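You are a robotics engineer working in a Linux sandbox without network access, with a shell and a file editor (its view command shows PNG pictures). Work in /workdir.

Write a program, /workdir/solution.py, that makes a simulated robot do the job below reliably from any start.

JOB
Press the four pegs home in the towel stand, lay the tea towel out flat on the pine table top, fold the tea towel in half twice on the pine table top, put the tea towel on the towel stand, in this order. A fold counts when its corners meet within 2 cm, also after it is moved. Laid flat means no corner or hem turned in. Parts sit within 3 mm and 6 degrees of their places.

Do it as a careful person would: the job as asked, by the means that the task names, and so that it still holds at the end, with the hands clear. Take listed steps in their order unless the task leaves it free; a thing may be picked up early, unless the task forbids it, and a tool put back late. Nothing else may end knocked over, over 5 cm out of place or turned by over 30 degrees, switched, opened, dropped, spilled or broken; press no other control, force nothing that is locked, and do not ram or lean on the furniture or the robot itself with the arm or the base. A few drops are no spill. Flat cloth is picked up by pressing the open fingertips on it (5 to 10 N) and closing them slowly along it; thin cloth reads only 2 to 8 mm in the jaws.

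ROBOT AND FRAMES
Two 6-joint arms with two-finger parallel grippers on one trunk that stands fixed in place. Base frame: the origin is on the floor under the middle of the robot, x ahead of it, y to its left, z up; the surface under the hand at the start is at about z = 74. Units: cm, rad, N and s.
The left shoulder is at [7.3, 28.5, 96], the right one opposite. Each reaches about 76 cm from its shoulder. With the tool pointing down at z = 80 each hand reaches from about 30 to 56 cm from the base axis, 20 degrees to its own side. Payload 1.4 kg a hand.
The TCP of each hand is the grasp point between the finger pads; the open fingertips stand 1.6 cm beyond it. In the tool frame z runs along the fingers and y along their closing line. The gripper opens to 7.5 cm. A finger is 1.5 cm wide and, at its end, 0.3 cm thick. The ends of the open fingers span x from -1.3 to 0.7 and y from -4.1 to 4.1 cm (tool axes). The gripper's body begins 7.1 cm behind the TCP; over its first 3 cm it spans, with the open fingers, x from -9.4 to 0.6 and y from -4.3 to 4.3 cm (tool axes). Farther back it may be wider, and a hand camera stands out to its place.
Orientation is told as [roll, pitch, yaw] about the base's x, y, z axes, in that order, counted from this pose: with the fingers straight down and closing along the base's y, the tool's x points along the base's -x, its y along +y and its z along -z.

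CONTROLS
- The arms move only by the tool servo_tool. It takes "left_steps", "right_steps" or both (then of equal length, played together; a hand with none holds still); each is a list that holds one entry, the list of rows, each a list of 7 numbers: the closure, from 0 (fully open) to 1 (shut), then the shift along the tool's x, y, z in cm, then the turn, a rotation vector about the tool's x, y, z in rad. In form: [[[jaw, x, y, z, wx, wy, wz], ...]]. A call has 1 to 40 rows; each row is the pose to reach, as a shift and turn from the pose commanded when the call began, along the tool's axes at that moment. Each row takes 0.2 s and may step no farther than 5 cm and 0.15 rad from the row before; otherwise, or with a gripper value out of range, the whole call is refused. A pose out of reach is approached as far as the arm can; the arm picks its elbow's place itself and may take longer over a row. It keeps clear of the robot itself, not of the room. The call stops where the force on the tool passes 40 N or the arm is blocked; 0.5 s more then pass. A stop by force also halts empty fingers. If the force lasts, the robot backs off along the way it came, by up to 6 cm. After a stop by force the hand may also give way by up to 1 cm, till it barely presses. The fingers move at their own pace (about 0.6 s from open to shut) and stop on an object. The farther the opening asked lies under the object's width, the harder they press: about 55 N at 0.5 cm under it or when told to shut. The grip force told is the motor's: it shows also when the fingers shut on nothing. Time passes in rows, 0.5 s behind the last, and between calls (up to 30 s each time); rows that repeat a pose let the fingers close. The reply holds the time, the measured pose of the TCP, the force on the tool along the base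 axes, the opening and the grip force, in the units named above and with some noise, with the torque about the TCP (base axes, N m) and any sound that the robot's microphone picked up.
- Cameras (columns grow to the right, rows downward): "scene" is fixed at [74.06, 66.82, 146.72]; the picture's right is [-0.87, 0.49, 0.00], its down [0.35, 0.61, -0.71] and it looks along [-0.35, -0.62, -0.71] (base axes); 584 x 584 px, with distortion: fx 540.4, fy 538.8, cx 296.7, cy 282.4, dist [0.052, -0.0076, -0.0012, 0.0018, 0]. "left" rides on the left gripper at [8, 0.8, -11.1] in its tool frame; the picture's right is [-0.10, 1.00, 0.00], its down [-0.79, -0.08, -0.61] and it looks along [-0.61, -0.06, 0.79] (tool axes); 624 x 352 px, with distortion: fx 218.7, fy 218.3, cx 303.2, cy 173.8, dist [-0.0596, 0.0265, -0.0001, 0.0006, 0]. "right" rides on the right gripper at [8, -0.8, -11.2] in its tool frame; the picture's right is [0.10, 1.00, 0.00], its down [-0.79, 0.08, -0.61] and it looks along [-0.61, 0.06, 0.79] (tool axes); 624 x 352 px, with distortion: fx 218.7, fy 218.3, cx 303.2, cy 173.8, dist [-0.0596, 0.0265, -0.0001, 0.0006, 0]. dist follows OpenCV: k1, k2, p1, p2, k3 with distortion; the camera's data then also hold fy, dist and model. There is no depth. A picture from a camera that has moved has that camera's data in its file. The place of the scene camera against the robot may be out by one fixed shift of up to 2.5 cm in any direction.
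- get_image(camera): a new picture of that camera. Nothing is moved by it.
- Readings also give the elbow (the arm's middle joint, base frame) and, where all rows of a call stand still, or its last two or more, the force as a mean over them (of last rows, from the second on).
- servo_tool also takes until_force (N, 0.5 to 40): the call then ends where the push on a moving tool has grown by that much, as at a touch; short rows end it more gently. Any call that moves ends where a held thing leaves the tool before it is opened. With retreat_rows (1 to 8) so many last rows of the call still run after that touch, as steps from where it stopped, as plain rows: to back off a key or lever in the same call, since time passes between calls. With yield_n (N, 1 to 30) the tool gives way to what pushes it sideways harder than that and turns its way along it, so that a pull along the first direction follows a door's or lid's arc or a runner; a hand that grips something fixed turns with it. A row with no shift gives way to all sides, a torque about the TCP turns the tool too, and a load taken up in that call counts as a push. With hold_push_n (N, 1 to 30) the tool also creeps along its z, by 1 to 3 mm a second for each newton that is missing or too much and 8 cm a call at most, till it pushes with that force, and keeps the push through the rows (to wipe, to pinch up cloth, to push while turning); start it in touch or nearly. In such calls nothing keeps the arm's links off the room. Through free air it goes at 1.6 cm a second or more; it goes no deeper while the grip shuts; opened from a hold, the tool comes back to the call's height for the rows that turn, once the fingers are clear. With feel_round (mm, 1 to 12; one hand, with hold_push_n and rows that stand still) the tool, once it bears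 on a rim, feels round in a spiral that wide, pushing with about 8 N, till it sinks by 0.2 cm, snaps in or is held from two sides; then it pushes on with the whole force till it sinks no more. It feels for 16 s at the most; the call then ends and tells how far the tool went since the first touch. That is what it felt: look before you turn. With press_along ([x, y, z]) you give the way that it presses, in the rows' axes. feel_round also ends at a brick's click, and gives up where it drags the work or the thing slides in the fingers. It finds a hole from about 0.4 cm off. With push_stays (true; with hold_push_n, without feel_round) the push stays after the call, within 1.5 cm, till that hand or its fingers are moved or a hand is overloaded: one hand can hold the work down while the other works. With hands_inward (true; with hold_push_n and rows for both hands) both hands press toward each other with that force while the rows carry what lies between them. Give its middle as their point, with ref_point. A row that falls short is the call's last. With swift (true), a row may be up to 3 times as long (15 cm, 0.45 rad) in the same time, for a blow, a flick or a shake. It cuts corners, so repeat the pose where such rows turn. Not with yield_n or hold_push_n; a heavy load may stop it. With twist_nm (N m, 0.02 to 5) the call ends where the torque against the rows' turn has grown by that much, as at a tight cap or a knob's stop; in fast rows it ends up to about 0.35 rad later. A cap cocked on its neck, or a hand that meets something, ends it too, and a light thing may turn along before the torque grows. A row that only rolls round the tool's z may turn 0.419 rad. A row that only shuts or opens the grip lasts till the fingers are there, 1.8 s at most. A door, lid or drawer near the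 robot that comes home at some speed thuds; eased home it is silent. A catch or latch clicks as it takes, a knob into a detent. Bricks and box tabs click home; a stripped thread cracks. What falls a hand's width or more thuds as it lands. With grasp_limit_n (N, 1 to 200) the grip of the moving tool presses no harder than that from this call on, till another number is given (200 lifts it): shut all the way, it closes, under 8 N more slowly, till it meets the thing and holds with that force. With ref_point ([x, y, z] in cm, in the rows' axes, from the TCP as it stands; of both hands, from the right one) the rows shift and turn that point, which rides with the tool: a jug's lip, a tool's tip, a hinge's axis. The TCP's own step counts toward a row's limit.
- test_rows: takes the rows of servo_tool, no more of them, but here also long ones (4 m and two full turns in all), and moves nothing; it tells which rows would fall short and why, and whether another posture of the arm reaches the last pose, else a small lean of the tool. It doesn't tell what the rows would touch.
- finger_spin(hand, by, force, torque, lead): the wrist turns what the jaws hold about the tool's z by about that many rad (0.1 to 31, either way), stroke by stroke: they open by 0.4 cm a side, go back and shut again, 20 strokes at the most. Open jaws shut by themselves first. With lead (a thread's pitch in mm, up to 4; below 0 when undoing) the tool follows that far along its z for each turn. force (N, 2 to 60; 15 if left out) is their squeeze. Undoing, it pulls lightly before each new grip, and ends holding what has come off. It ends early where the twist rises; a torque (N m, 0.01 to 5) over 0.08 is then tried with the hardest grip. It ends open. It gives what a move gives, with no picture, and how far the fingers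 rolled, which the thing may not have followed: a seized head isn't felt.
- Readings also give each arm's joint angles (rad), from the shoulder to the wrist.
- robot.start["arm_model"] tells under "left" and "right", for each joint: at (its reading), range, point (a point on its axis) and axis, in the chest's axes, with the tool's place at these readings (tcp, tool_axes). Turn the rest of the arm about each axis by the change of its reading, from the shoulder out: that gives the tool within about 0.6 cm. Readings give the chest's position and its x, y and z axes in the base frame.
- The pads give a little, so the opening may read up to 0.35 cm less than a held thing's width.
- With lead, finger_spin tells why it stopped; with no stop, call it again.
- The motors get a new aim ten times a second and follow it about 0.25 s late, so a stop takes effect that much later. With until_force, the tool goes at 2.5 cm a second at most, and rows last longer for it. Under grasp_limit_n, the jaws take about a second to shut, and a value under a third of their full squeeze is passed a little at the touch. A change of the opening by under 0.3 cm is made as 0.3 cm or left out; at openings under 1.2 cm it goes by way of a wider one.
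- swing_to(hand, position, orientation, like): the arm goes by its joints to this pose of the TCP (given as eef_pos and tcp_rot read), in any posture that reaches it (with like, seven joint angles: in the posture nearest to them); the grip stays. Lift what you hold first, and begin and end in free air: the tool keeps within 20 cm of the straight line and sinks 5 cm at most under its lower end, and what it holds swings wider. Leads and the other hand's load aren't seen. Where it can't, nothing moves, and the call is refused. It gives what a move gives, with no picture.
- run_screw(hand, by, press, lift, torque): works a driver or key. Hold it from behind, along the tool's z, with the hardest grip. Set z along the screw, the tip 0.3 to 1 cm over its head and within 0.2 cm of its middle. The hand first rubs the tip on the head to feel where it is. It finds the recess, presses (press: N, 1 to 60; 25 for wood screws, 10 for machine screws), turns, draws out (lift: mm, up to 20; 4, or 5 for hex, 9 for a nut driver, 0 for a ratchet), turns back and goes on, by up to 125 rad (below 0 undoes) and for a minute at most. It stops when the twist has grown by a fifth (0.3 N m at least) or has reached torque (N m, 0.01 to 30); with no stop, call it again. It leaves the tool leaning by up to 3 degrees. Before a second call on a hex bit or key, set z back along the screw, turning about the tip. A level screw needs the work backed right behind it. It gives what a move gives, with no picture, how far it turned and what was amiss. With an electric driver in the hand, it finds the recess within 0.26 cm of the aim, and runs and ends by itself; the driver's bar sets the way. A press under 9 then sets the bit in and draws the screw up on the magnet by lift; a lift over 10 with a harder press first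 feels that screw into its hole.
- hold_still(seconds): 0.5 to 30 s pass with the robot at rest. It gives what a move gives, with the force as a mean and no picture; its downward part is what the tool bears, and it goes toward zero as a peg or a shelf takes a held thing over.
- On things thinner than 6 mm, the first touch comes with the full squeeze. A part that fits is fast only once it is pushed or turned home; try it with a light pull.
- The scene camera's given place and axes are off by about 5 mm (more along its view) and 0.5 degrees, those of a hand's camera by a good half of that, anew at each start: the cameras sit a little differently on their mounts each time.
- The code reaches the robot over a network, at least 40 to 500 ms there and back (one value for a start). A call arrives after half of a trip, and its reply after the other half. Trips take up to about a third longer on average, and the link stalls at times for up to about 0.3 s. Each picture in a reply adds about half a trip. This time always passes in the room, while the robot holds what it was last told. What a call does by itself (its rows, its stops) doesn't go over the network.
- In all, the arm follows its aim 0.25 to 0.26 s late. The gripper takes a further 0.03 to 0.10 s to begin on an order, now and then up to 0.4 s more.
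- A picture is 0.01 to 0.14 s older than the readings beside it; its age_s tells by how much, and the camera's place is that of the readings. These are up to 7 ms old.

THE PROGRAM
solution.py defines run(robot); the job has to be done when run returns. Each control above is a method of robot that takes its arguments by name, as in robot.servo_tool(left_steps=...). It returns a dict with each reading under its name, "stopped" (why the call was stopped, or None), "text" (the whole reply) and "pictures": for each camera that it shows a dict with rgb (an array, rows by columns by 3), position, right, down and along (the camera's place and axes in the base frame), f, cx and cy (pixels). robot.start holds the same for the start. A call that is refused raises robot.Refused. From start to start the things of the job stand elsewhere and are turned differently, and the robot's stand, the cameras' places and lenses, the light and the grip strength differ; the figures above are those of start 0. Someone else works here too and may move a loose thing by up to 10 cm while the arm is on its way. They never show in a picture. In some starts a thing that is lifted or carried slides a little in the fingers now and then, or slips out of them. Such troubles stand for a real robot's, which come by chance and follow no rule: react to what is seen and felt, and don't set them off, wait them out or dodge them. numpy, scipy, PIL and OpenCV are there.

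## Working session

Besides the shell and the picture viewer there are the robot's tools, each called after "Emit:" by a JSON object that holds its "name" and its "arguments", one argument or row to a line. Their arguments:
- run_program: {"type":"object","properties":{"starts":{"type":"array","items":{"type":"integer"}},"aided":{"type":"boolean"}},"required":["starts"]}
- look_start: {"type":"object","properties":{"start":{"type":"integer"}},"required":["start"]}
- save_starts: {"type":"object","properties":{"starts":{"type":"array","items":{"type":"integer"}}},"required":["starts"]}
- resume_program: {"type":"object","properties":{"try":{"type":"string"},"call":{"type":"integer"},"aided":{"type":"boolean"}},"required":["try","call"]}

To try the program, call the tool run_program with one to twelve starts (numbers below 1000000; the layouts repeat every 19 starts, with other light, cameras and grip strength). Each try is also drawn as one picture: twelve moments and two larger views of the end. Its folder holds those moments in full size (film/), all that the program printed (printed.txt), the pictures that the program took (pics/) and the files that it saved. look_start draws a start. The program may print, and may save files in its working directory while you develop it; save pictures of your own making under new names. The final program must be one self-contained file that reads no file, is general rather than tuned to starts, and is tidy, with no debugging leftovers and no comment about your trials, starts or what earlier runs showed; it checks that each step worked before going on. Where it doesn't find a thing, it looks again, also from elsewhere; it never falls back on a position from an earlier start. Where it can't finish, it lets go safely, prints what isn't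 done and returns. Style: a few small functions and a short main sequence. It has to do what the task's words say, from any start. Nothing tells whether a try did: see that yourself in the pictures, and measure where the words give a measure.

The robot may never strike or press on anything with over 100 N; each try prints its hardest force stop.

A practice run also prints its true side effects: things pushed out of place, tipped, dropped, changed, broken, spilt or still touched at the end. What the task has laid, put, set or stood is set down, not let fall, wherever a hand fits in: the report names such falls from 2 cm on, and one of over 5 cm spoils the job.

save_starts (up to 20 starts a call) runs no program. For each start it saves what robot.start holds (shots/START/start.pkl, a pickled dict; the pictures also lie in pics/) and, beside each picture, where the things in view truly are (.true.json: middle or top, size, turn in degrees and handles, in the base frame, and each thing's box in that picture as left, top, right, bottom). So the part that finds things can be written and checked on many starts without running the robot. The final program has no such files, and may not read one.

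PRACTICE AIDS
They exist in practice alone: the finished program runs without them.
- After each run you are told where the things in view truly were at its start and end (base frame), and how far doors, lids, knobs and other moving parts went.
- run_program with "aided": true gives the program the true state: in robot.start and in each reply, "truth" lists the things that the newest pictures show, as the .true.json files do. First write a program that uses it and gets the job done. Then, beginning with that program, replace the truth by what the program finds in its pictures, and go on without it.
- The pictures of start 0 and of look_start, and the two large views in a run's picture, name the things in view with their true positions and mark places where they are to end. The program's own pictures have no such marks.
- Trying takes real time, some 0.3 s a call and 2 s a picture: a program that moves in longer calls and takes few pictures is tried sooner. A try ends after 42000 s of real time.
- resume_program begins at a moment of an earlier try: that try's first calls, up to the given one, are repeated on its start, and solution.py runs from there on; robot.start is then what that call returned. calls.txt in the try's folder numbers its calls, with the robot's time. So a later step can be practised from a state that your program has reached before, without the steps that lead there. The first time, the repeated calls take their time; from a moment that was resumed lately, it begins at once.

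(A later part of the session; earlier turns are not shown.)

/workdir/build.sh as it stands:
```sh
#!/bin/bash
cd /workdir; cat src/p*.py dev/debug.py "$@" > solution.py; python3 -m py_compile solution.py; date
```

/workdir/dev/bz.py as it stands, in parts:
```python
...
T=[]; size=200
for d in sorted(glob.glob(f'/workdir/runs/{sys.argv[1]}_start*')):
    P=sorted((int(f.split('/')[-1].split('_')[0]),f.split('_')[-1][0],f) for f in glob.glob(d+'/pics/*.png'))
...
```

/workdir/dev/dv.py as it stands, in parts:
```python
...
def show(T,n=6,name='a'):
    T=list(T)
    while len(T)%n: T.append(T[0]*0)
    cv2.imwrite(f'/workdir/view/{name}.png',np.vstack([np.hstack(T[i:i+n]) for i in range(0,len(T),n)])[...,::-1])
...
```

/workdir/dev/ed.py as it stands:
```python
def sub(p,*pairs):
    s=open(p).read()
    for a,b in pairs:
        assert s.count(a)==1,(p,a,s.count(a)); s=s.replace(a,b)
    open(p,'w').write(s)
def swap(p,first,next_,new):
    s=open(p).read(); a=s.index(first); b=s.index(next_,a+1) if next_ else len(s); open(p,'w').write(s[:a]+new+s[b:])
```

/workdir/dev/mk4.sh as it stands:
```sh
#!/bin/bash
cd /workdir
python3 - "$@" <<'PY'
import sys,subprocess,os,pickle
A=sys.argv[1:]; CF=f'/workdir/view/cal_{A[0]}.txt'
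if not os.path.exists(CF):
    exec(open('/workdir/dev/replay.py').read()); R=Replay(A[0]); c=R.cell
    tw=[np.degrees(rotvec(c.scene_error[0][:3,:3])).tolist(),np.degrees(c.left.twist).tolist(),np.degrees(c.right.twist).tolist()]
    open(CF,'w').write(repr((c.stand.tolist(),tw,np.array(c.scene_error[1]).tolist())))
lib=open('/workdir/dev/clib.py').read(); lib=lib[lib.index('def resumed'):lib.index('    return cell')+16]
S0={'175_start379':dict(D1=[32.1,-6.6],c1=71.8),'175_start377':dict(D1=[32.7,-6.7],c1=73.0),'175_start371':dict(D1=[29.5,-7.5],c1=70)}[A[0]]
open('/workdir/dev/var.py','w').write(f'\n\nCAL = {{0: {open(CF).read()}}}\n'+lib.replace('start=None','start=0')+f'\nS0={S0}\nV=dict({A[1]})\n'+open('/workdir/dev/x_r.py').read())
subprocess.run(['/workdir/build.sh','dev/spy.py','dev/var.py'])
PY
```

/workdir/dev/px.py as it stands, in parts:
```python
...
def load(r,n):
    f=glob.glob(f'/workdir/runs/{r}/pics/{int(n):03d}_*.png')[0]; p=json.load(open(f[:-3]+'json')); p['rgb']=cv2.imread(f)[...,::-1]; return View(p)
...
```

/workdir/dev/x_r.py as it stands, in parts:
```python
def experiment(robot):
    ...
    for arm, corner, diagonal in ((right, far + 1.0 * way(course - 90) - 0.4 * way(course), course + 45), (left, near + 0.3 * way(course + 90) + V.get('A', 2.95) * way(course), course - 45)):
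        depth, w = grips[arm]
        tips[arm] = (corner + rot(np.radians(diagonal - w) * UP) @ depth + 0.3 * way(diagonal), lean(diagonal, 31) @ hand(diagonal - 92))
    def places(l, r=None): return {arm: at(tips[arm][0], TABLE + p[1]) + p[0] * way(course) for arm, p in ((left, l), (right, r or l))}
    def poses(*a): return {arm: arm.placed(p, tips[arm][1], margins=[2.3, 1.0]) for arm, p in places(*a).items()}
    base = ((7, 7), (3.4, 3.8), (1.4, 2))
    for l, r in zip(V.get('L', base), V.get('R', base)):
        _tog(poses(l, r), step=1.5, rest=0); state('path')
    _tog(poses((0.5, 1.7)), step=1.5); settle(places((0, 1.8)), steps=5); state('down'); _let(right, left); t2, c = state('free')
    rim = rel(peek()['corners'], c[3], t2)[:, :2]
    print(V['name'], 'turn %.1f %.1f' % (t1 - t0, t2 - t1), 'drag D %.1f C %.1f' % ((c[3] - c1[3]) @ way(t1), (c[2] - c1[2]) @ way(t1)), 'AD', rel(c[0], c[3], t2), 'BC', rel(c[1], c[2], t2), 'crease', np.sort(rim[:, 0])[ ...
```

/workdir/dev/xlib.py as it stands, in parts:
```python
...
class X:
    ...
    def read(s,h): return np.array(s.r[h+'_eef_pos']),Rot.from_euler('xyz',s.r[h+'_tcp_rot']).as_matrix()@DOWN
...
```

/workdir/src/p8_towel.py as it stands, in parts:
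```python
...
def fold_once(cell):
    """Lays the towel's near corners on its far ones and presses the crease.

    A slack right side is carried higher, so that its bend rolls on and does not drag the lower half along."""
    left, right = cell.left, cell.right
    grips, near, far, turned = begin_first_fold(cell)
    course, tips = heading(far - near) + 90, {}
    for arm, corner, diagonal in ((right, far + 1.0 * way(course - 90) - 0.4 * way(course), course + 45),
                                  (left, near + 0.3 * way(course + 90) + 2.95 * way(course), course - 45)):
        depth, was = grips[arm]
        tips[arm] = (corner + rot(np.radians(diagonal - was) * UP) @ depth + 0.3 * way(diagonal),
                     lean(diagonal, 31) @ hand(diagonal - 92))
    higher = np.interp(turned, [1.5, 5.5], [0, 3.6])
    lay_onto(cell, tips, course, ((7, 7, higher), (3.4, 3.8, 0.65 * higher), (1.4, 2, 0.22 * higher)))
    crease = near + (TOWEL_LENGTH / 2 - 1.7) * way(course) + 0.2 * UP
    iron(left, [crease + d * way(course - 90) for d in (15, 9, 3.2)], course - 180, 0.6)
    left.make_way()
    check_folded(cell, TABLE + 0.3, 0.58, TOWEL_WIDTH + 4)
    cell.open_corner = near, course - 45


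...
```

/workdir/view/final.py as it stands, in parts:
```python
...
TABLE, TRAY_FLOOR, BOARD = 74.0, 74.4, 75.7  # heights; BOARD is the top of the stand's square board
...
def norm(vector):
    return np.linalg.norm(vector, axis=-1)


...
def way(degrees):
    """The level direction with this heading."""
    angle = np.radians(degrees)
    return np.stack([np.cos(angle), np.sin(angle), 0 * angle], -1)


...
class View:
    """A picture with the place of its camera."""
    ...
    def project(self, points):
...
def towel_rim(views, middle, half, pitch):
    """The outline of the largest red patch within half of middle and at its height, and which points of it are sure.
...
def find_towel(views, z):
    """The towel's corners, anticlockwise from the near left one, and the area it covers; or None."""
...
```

```bash
cd /workdir; ls -d runs/183_* | wc -l; cmp solution.py view/final_183.py; tail -2 dev/ends.txt; grep -q '^393' dev/ends.txt || cat >> dev/ends.txt <<'EOF'
376 [[40.9, 40.2, 76.2], [41.9, 38.8, 75.8], [40.6, 38.7, 75.9], [40.7, 37.7, 76.1]]
383 [[42.4, 27.5, 76.2], [41.9, 27.8, 75.8], [42.1, 28.2, 76.0], [42.3, 28.8, 76.1]]
384 [[40.7, 25.1, 76.2], [41.3, 25.4, 75.8], [41.2, 25.5, 76.0], [41.3, 26.1, 76.2]]
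385 [[38.8, 27.3, 76.2], [39.0, 28.0, 75.8], [38.7, 28.6, 75.9], [38.8, 28.1, 76.2]]
386 [[37.4, 30.5, 76.3], [37.9, 31.3, 75.8], [37.5, 31.2, 75.9], [37.0, 30.9, 76.1]]
387 [[38.1, 35.0, 76.3], [38.8, 34.7, 75.8], [38.4, 35.0, 75.9], [38.3, 35.3, 76.1]]
388 [[39.5, 23.0, 76.3], [39.4, 23.9, 75.9], [39.0, 24.1, 76.1], [39.4, 23.3, 76.1]]
389 [[38.6, 32.0, 76.2], [38.7, 34.0, 75.8], [38.3, 32.8, 75.8], [38.2, 32.1, 76.1]]
390 [[41.6, 25.4, 76.0], [43.0, 25.3, 75.8], [41.3, 23.6, 75.8], [41.3, 24.6, 75.9]]
391 [[40.2, 36.3, 75.8], [41.4, 31.7, 75.8], [39.9, 34.4, 75.8], [40.9, 33.9, 76.2]]
392 [[41.4, 28.0, 76.3], [41.5, 28.6, 75.8], [41.4, 28.6, 76.0], [41.2, 29.5, 76.2]]
393 [[39.4, 27.5, 76.3], [39.6, 27.1, 75.8], [39.1, 27.3, 75.9], [39.1, 27.4, 76.1]]
EOF
python3 dev/st5.py 376 | tail -22; cat runs/183_start*/printed.txt
```

```text
12
381 [[39.0, 32.7, 76.1], [40.5, 32.7, 75.8], [40.5, 33.0, 75.9], [39.4, 33.3, 75.8]]
382 [[38.8, 37.0, 76.3], [38.8, 38.5, 75.8], [38.8, 38.9, 75.9], [38.7, 38.1, 76.1]]
    380  0 [ 0.1 -0.2  0.4 -0.2  0.0  0.0] 0.45
    381  1 [ 0.0 -0.7  0.2 -0.2 -1.1 -0.7] 1.53
    382  2 [ 0.6 -1.0  0.2 -0.4  0.4 -1.1] 1.9
    376 15 [-1.0  2.3  1.1  0.7 -0.5 -0.0] 2.51
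    383  3 [ 0.4 -1.2 -0.1 -0.4  0.3  0.2] 1.3
    384  4 [ 0.4 -1.1  0.1  0.0 -0.3 -0.1] 1.17
    385  5 [ 0.2 -0.8  0.5 -0.5  0.1 -0.6] 1.3
    386  6 [ 0.6 -0.1  0.3  0.3 -0.1 -0.7] 0.98
    387  7 [-0.1 -0.4  0.5 -0.1 -0.5  0.1] 0.78
    388  8 [ 0.2 -0.2  0.4 -0.1  0.5 -0.7] 1.21
    389  9 [ 0.4  0.1 -0.3  1.2  0.7 -1.2] 2.0
    390 10 [-0.0  0.9  0.9  2.2 -0.9  0.2] 2.4
    391 11 [-1.9  1.7  2.7 -1.5 -1.2  1.7] 4.75
    392 12 [ 0.7 -1.4  0.1  0.0 -0.2  0.1] 1.51
    393 13 [ 0.1  0.3  0.5  0.2 -0.3  0.1] 0.58
mean [ 0.12 -0.11  0.43  0.28 -0.11 -0.22] sd [ 0.61  1.02  0.65  0.93  0.55  0.65]
[[ 1.00 -0.69 -0.93  0.36  0.65 -0.73]
 [-0.69  1.00  0.64  0.33 -0.32  0.34]
 [-0.93  0.64  1.00 -0.36 -0.67  0.79]
 [ 0.36  0.33 -0.36  1.00  0.25 -0.37]
 [ 0.65 -0.32 -0.67  0.25  1.00 -0.67]
 [-0.73  0.34  0.79 -0.37 -0.67  1.00]]
```

Emit:
{"name": "save_starts", "arguments": {
  "starts": [383,384,385,386,387,388,389,390,391,392,393]
}}

```text
shots/383: start.pkl, pics/000_scene.true.json, pics/000_right.true.json, pics/000_left.true.json
shots/384: start.pkl, pics/000_scene.true.json, pics/000_right.true.json, pics/000_left.true.json
shots/385: start.pkl, pics/000_scene.true.json, pics/000_right.true.json, pics/000_left.true.json
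shots/386: start.pkl, pics/000_scene.true.json, pics/000_right.true.json, pics/000_left.true.json
shots/387: start.pkl, pics/000_scene.true.json, pics/000_right.true.json, pics/000_left.true.json
shots/388: start.pkl, pics/000_scene.true.json, pics/000_right.true.json, pics/000_left.true.json
shots/389: start.pkl, pics/000_scene.true.json, pics/000_right.true.json, pics/000_left.true.json
shots/390: start.pkl, pics/000_scene.true.json, pics/000_right.true.json, pics/000_left.true.json
shots/391: start.pkl, pics/000_scene.true.json, pics/000_right.true.json, pics/000_left.true.json
shots/392: start.pkl, pics/000_scene.true.json, pics/000_right.true.json, pics/000_left.true.json
shots/393: start.pkl, pics/000_scene.true.json, pics/000_right.true.json, pics/000_left.true.json
```

```bash
cd /workdir; timeout 400 python3 dev/ft4.py 183 2>&1 | tail -50
```

```text
183_start376
383 [ 0.4 -1.2 -0.1 -0.4  0.3  0.2] twR [ 1.6  2.2 -5.6]
     442 c 68.2 D [31.7 -5.9] len 33.7 L [11.3 -0.8 11.6] R [ 12.2   4.3  11.9]
     449 c 71.3 D [29.0 -9.3] len 33.8 L [13.6 -1.2 11.6] R [ 13.6   3.8  11.8]
     454 c 68.4 D [29.4 -8.5] len 33.6 L [14.0 -2.3 11.6] R [ 13.5   2.7  11.8]
384 [ 0.4 -1.1  0.1  0.0 -0.3 -0.1] twR [-0.3 -1.1 -1.6]
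     453 c 74.2 D [ 30.9 -10.5] len 33.2 L [14.2 -2.1 11.6] R [ 12.1   2.9  11.8]
     460 c 68.6 D [29.4 -9.4] len 33.2 L [14.2 -1.8 11.6] R [ 13.4   3.0  11.2]
     465 c 68.2 D [29.5 -9.3] len 33.1 L [14.7 -2.6 11.6] R [ 12.8   2.0  11.5]
385 [ 0.2 -0.8  0.5 -0.5  0.1 -0.6] twR [ 0.2  2.6  1.1]
     448 c 70.7 D [30.4 -6.9] len 33.4 L [12.6 -2.1 11.6] R [ 12.6   3.0  11.6]
     453 c 70.7 D [30.4 -7.0] len 33.4 L [14.7 -3.0 11.5] R [ 13.2   2.0  12.0]
386 [ 0.6 -0.1  0.3  0.3 -0.1 -0.7] twR [ 0.6  2.6  0.7]
     457 c 72.8 D [32.9 -6.7] len 33.9 L [11.7 -0.5 11.6] R [ 10.5   5.0  11.9]
     464 c 71.2 D [29.7 -7.9] len 33.9 L [12.4 -0.9 11.6] R [ 10.8   4.7  11.5]
     469 c 66.4 D [30.4 -6.4] len 33.9 L [13.3 -1.9 11.7] R [ 13.6   3.7  11.6]
387 [-0.1 -0.4  0.5 -0.1 -0.5  0.1] twR [ 1.5 -2.8 -0.3]
     446 c 71.4 D [29.8 -7.5] len 34.1 L [13.2 -1.8 11.6] R [ 12.5   3.6  11.9]
     451 c 70.9 D [29.9 -7.4] len 34.1 L [14.8 -3.2 11.5] R [ 12.8   2.5  11.3]
388 [ 0.2 -0.2  0.4 -0.1  0.5 -0.7] twR [ 2.0 -1.5 -1.4]
     440 c 66.6 D [29.3 -8.7] len 33.7 L [13.8 -1.6 11.6] R [ 15.7   3.9  11.7]
     445 c 65.3 D [29.5 -8.3] len 33.9 L [14.5 -2.9 11.6] R [ 13.2   2.8  11.3]
389 [ 0.4  0.1 -0.3  1.2  0.7 -1.2] twR [ 1.2  2.6  0.4]
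     437 c 69.8 D [30.6 -7.5] len 33.7 L [13.1 -1.6 11.8] R [ 13.2   3.9  11.3]
     442 c 68.6 D [30.9 -7.2] len 33.5 L [14.6 -2.8 11.6] R [ 13.2   2.7  11.0]
390 [-0.0  0.9  0.9  2.2 -0.9  0.2] twR [ 1.5  1.1 -2.6]
     432 c 69.3 D [30.8 -8.9] len 33.4 L [13.8 -1.5 11.6] R [ 14.4   3.5  11.6]
     437 c 68.5 D [30.9 -8.8] len 33.2 L [14.5 -2.7 11.6] R [ 13.2   2.2  11.4]
391 [-1.9  1.7  2.7 -1.5 -1.2  1.7] twR [-0.1  6.2 -2.6]
     456 c 67.9 D [30.0 -8.2] len 33.8 L [14.1 -1.7 11.6] R [ 15.4   3.9  11.2]
     461 c 67.3 D [29.9 -8.3] len 33.7 L [14.8 -3.1 11.8] R [ 13.3   2.4  11.5]
392 [ 0.7 -1.4  0.1  0.0 -0.2  0.1] twR [ 0.5  2.1 -0.6]
     472 c 76.7 D [33.3 -6.7] len 33.9 L [11.6 -1.0 11.7] R [  8.4   4.7  11.5]
     478 c 68.4 D [28.9 -7.7] len 33.6 L [12.3 -1.6 11.8] R [ 11.0   3.7  12.1]
     483 c 65.7 D [29.3 -6.9] len 33.8 L [14.0 -2.3 12.0] R [ 13.5   3.1  11.1]
393 [ 0.1  0.3  0.5  0.2 -0.3  0.1] twR [ 0.1 -0.9 -1.0]
     441 c 69.2 D [30.7 -8.3] len 33.5 L [14.1 -1.4 11.6] R [ 14.8   3.6  11.8]
     447 c 67.0 D [31.0 -7.7] len 33.5 L [14.2 -2.4 11.7] R [ 13.7   2.8  11.9]
```

```bash
cd /workdir; cat dev/rv.py; cat dev/cu.py; for s in 376 389 390 391; do echo $s $(ls runs/183_start$s/pics/*.png | tail -36 | sed 's/.*\///; s/_\(.\).*/\1/' | tr '\n' ' '); done
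```

```text
# rv.py RUN_startS n:w:x,y:inward ...
exec(open('/workdir/dev/replay.py').read())
T=[]; size=300
for a in sys.argv[1:]:
    if 'start' in a: R=Replay(a); continue
    n,w,c,inw=a.split(':'); R.w=float(w); v=R.view(int(n)); c=at(eval(c),TABLE); k=find_corner(v,c,float(inw),7)
    print(n,v.eye,k,None if k is None else hem_headings(v,k,float(inw)),R.arm.tip())
    s=np.linspace(8,-8,size); g=c+np.stack([*np.meshgrid(s,s,indexing='ij'),np.zeros((size,size))],-1)
    px=v.project(g).astype(np.float32); im=cv2.remap(v.rgb,px[...,0],px[...,1],cv2.INTER_CUBIC)
    im=np.clip(im+1.0*(im-cv2.GaussianBlur(im,(0,0),8)),0,255).astype(np.uint8)
    if k is not None: cv2.circle(im,(int((8-(k-c)[1])/16*size),int((8-(k-c)[0])/16*size)),2,(0,255,0),-1)
    cv2.putText(im,R.r[-3:]+' '+n,(3,13),0,0.5,(0,90,255),1,cv2.LINE_AA); T.append(im)
show(T,4)
# cu.py RUN_startS:n,n,.. ... : rectified close-ups around the open corner (table or stand)
exec(open('/workdir/dev/dv.py').read())
import os; T=[]; size=int(os.environ.get('S',220))
for a in sys.argv[1:]:
  r,ns=a.split(':')
  for n in ns.split(','):
    f=glob.glob(f'/workdir/runs/{r}/pics/{int(n):03d}_*.png')[0]; p=json.load(open(f[:-3]+'json')); p['rgb']=cv2.imread(f)[...,::-1]; v=View(p)
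    best=None
    for c,w in ((np.array([30.5,-6.5,74.4]),45+SECOND_COURSE),):
        pass
    e=v.eye; d=v.axes[2]; z=74.5 if e[1]<12 else BOARD+.6
    c=e+d*(z-e[2])/d[2]; rim,_=towel_rim([v],c,16,0.15); w=way(31) if z<75 else way(0)
    c=rim[(rim@w).argmin()]+2.5*w
    s=np.linspace(5.5,-5.5,size); g=c+np.stack([*np.meshgrid(s,s,indexing='ij'),np.zeros((size,size))],-1)
    px=v.project(g).astype(np.float32); im=cv2.remap(v.rgb,px[...,0],px[...,1],cv2.INTER_CUBIC)
    im=np.clip(im+1.5*(im-cv2.GaussianBlur(im,(0,0),8)),0,255).astype(np.uint8)
    cv2.line(im,(8,size-8),(8+int(2*size/11),size-8),(0,90,255),2)
    cv2.putText(im,r[-3:]+' '+n,(3,13),0,0.45,(0,90,255),1,cv2.LINE_AA); T.append(im)
show(T,int(os.environ.get('C',5)))
376 380r 384r 387r 401r 412r 419r 426r 446l 455l 473l 475r 478l 480r 504s 506s 509r 513r 519r 529r 543r 547l 556r 558l 561r 573l 582s 584s 587r 591r 595s 598l 606l 622l 624s 633l 641s
389 276r 291r 299r 325l 334l 356s 359r 361s 364r 368r 371r 384r 391r 409l 418l 437l 439r 442l 444r 469s 472r 481r 494r 499l 507r 509l 512r 525l 533s 534s 537l 545l 558l 560s 569l 577s
390 316l 324l 347s 348s 351r 354r 367r 374r 382r 405l 413l 432l 434r 437l 439r 462s 465r 472r 485r 490l 498r 500l 503r 516l 524s 525s 528l 535l 549l 561l 570l 578l 593l 595s 604l 612s
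391 387r 398r 421l 430l 438l 456l 458r 461l 463r 486s 489r 498r 514r 519l 527r 529l 534r 536l 539r 553l 562s 563s 566l 575l 587l 599l 608l 616l 630l 641l 650l 658l 673l 675s 684l 692s
```

```bash
cd /workdir; cat > dev/cu2.py <<'EOF'
exec(open('/workdir/dev/dv.py').read())
import os; T=[]; size=int(os.environ.get('S',200)); H=float(os.environ.get('H',6.5))
for a in sys.argv[1:]:
  r,ns=a.split(':')
  for n in ns.split(','):
    f=glob.glob(f'/workdir/runs/{r}/pics/{int(n):03d}_*.png')[0]; p=json.load(open(f[:-3]+'json')); p['rgb']=cv2.imread(f)[...,::-1]; v=View(p)
    c=np.array([32.,-6.5,74.3])
    if v.eye[1]>12:
        e=v.eye; d=v.axes[2]; c=e+d*(BOARD+.6-e[2])/d[2]; rim,_=towel_rim([v],c,16,0.15); c=rim[(rim@way(0)).argmin()]+2.5*way(0)
    s=np.linspace(H,-H,size); g=c+np.stack([*np.meshgrid(s,s,indexing='ij'),np.zeros((size,size))],-1)
    px=v.project(g).astype(np.float32); im=cv2.remap(v.rgb,px[...,0],px[...,1],cv2.INTER_CUBIC)
    im=np.clip(im+1.5*(im-cv2.GaussianBlur(im,(0,0),8)),0,255).astype(np.uint8)
    cv2.line(im,(8,size-8),(8+int(size/H),size-8),(0,90,255),2)
    cv2.putText(im,r[-3:]+' '+n,(3,13),0,0.45,(0,90,255),1,cv2.LINE_AA); T.append(im)
show(T,int(os.environ.get('C',7)))
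EOF
python3 dev/cu2.py 183_start391:489,498,534,539,553,566,575,599,608,616,641,650,658,684 183_start390:465,472,498,503,516,528,535,561,570,578,604 183_start376:509,529,556,561,573,598,606,633 183_start389:472,481,512,525,537,545,569
```

```text
(no output)
```

View /workdir/view/a.png

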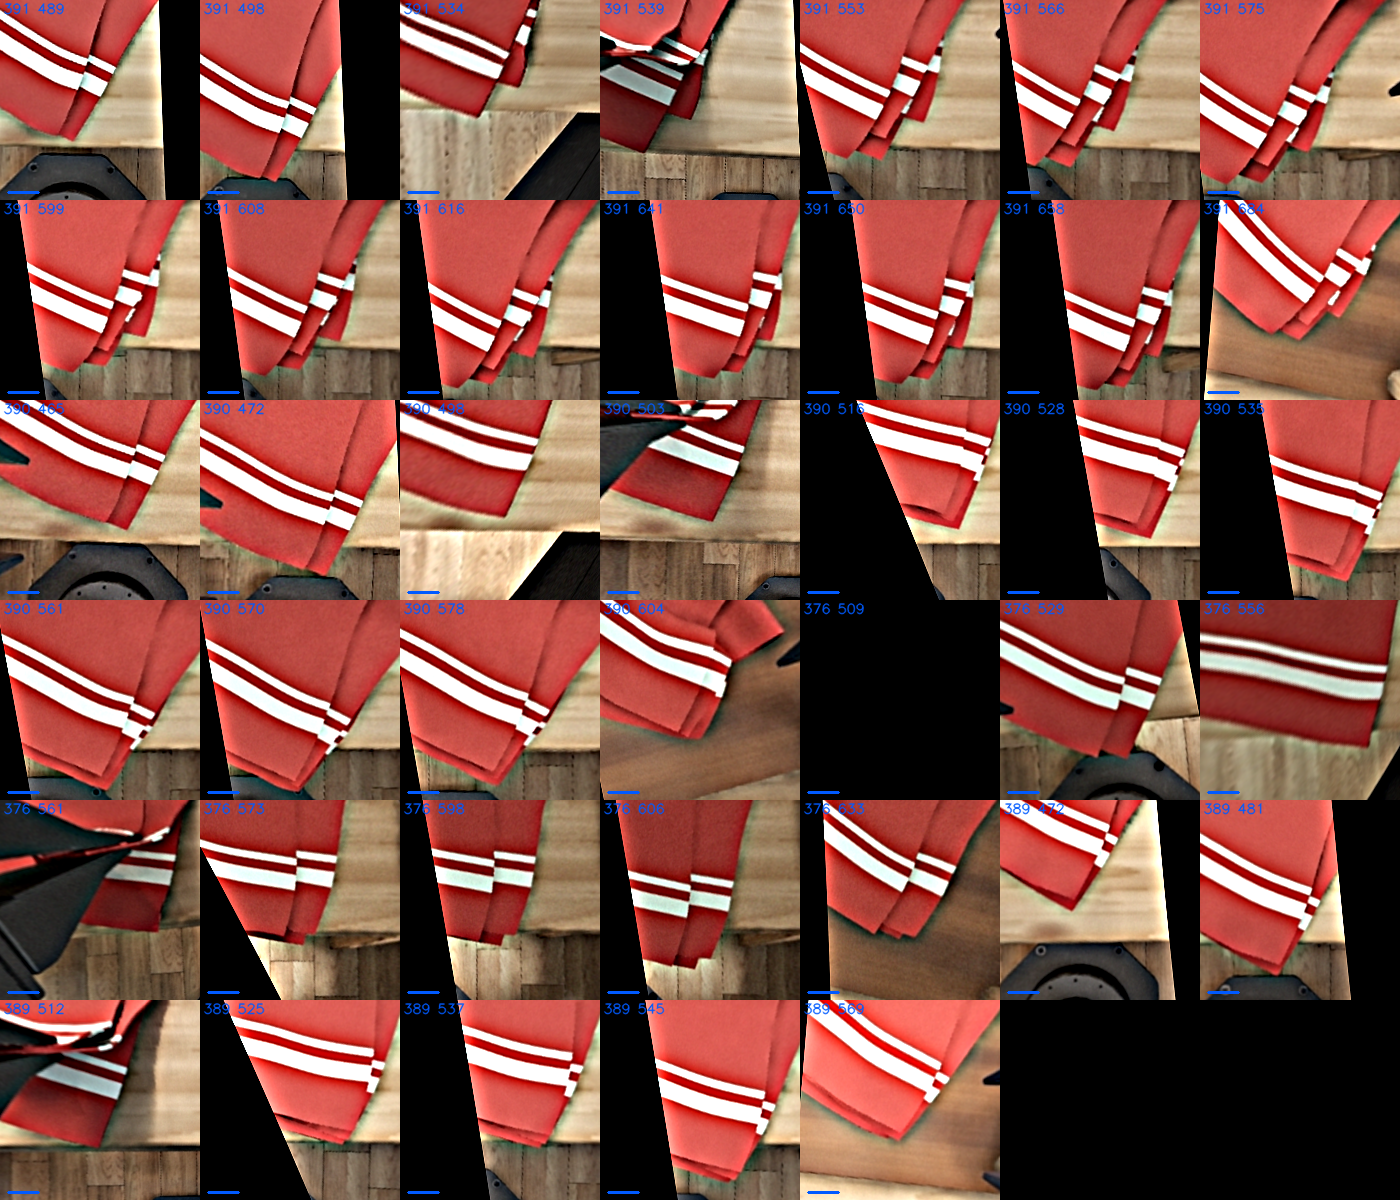

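```bash
cd /workdir; cat > dev/f1v.py <<'EOF'
exec(open('/workdir/dev/dv.py').read())
import os; T=[]; size=330
for d in sorted(glob.glob(f'/workdir/runs/{sys.argv[1]}_start*')):
    F=[f for f in sorted(glob.glob(d+'/pics/*.png')) if '/000_' not in f]; side=''.join(f.split('_')[-1][0] for f in F)
    m=list(re.finditer('(lr){2,}s',side))[-1]; f=F[m.end()-1]
    p=json.load(open(f[:-3]+'json')); p['rgb']=cv2.imread(f)[...,::-1]; v=View(p)
    k=find_towel([v],TABLE+.3); c=np.array([50.,-4,74.3]) if k is None else k[0].mean(0)
    s=np.linspace(19,-19,size); g=c+s[50:-50,None,None]*way(67)+s[None,:,None]*way(157)
    px=v.project(g).astype(np.float32); im=cv2.remap(v.rgb,px[...,0],px[...,1],cv2.INTER_CUBIC)
    im=np.clip(im+2*(im-cv2.GaussianBlur(im,(0,0),10)),0,255).astype(np.uint8)
    cv2.putText(im,d[-3:]+' '+f.split('/')[-1][:3],(3,13),0,0.45,(0,90,255),1,cv2.LINE_AA); T.append(im)
    print(d[-3:],None if k is None else (norm(k[0]-np.roll(k[0],-1,0)),k[1]/1360))
show(T,4)
EOF
python3 dev/f1v.py 183
sed -i "s/state('down'); _let/state('down'); left.look(); right.look(); _let/" dev/x_r.py
dev/mk4.sh 175_start379 "name='A2.0', A=2.0, roll=[[(23,18.2,4,.5,35)],[(13.9,11.5,4,.5,-3,14)]], R=((7,9.3),(3.4,5.3),(1.4,2.5))"
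```

```text
376 (array([22.09,  8.23, 18.93, 24.93]), 0.1714264685708826)
383 (array([19.35, 34.45, 19.86, 35.09]), 0.5155147064685442)
384 (array([19.7 , 33.45, 19.95, 34.44]), 0.5025735256032052)
385 (array([18.16, 33.63, 19.14, 33.82]), 0.47825000256650585)
386 (array([17.89, 34.09, 19.52, 33.8 ]), 0.48522058613708596)
387 (array([18.52, 34.17, 19.59, 34.09]), 0.48948529086130865)
388 (array([19.86, 34.01, 20.02, 34.62]), 0.5141029418969757)
389 (array([19.8 , 33.82, 20.37, 34.41]), 0.5199411752164849)
390 (array([19.88, 33.83, 19.57, 33.09]), 0.5034999981956482)
391 (array([20.39, 34.35, 21.3 , 33.49]), 0.5543088226552775)
392 (array([19.78, 34.53, 20.75, 35.16]), 0.5347647057307141)
393 (array([18.8 , 33.38, 19.35, 33.54]), 0.47711764984906907)
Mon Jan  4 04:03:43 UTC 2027
```

View /workdir/view/a.png

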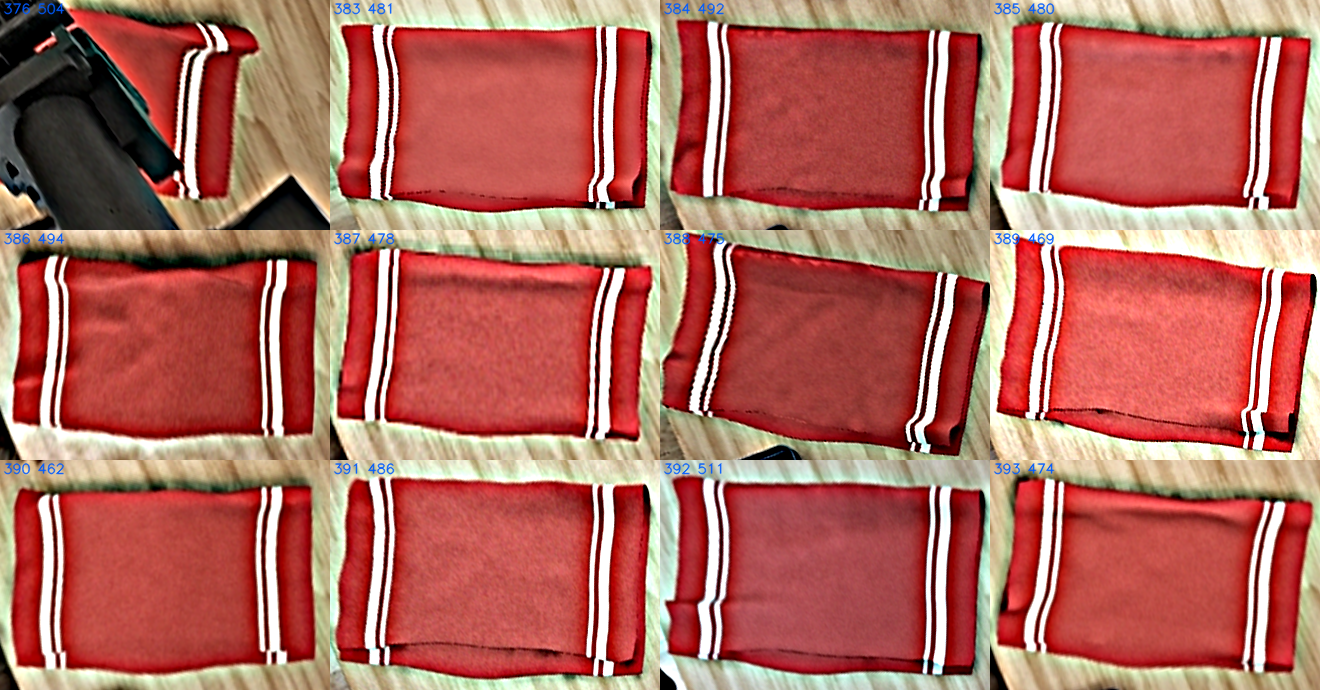

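```bash
cd /workdir; python3 - <<'EOF'
exec(open('dev/ed.py').read())
sub('src/p8_towel.py',
('np.interp(turned, [1.5, 5.5], [0, 3.6])','np.interp(turned, [1, 5], [2.1, 3.5])'),
('2.95 * way(course)','2.45 * way(course)'),
('''    A slack right side is carried higher, so that its bend rolls on and does not drag the lower half along."""''',
 '''    The right side goes higher, the more so if it is slack, so that its bend rolls and does not drag the lower half."""'''))
EOF
python3 dev/final.py; cp view/final.py solution.py; cp view/final.py view/final_184.py; cd /tmp; python3 -c "
import runpy; g=runpy.run_path('/workdir/solution.py'); print('ok', g['run'])"; cd /workdir
```

```text
big find_miss 30
big shake_out 26
1601 lines ['log(']
ok <function run at 0x7f9049fa6f20>
```

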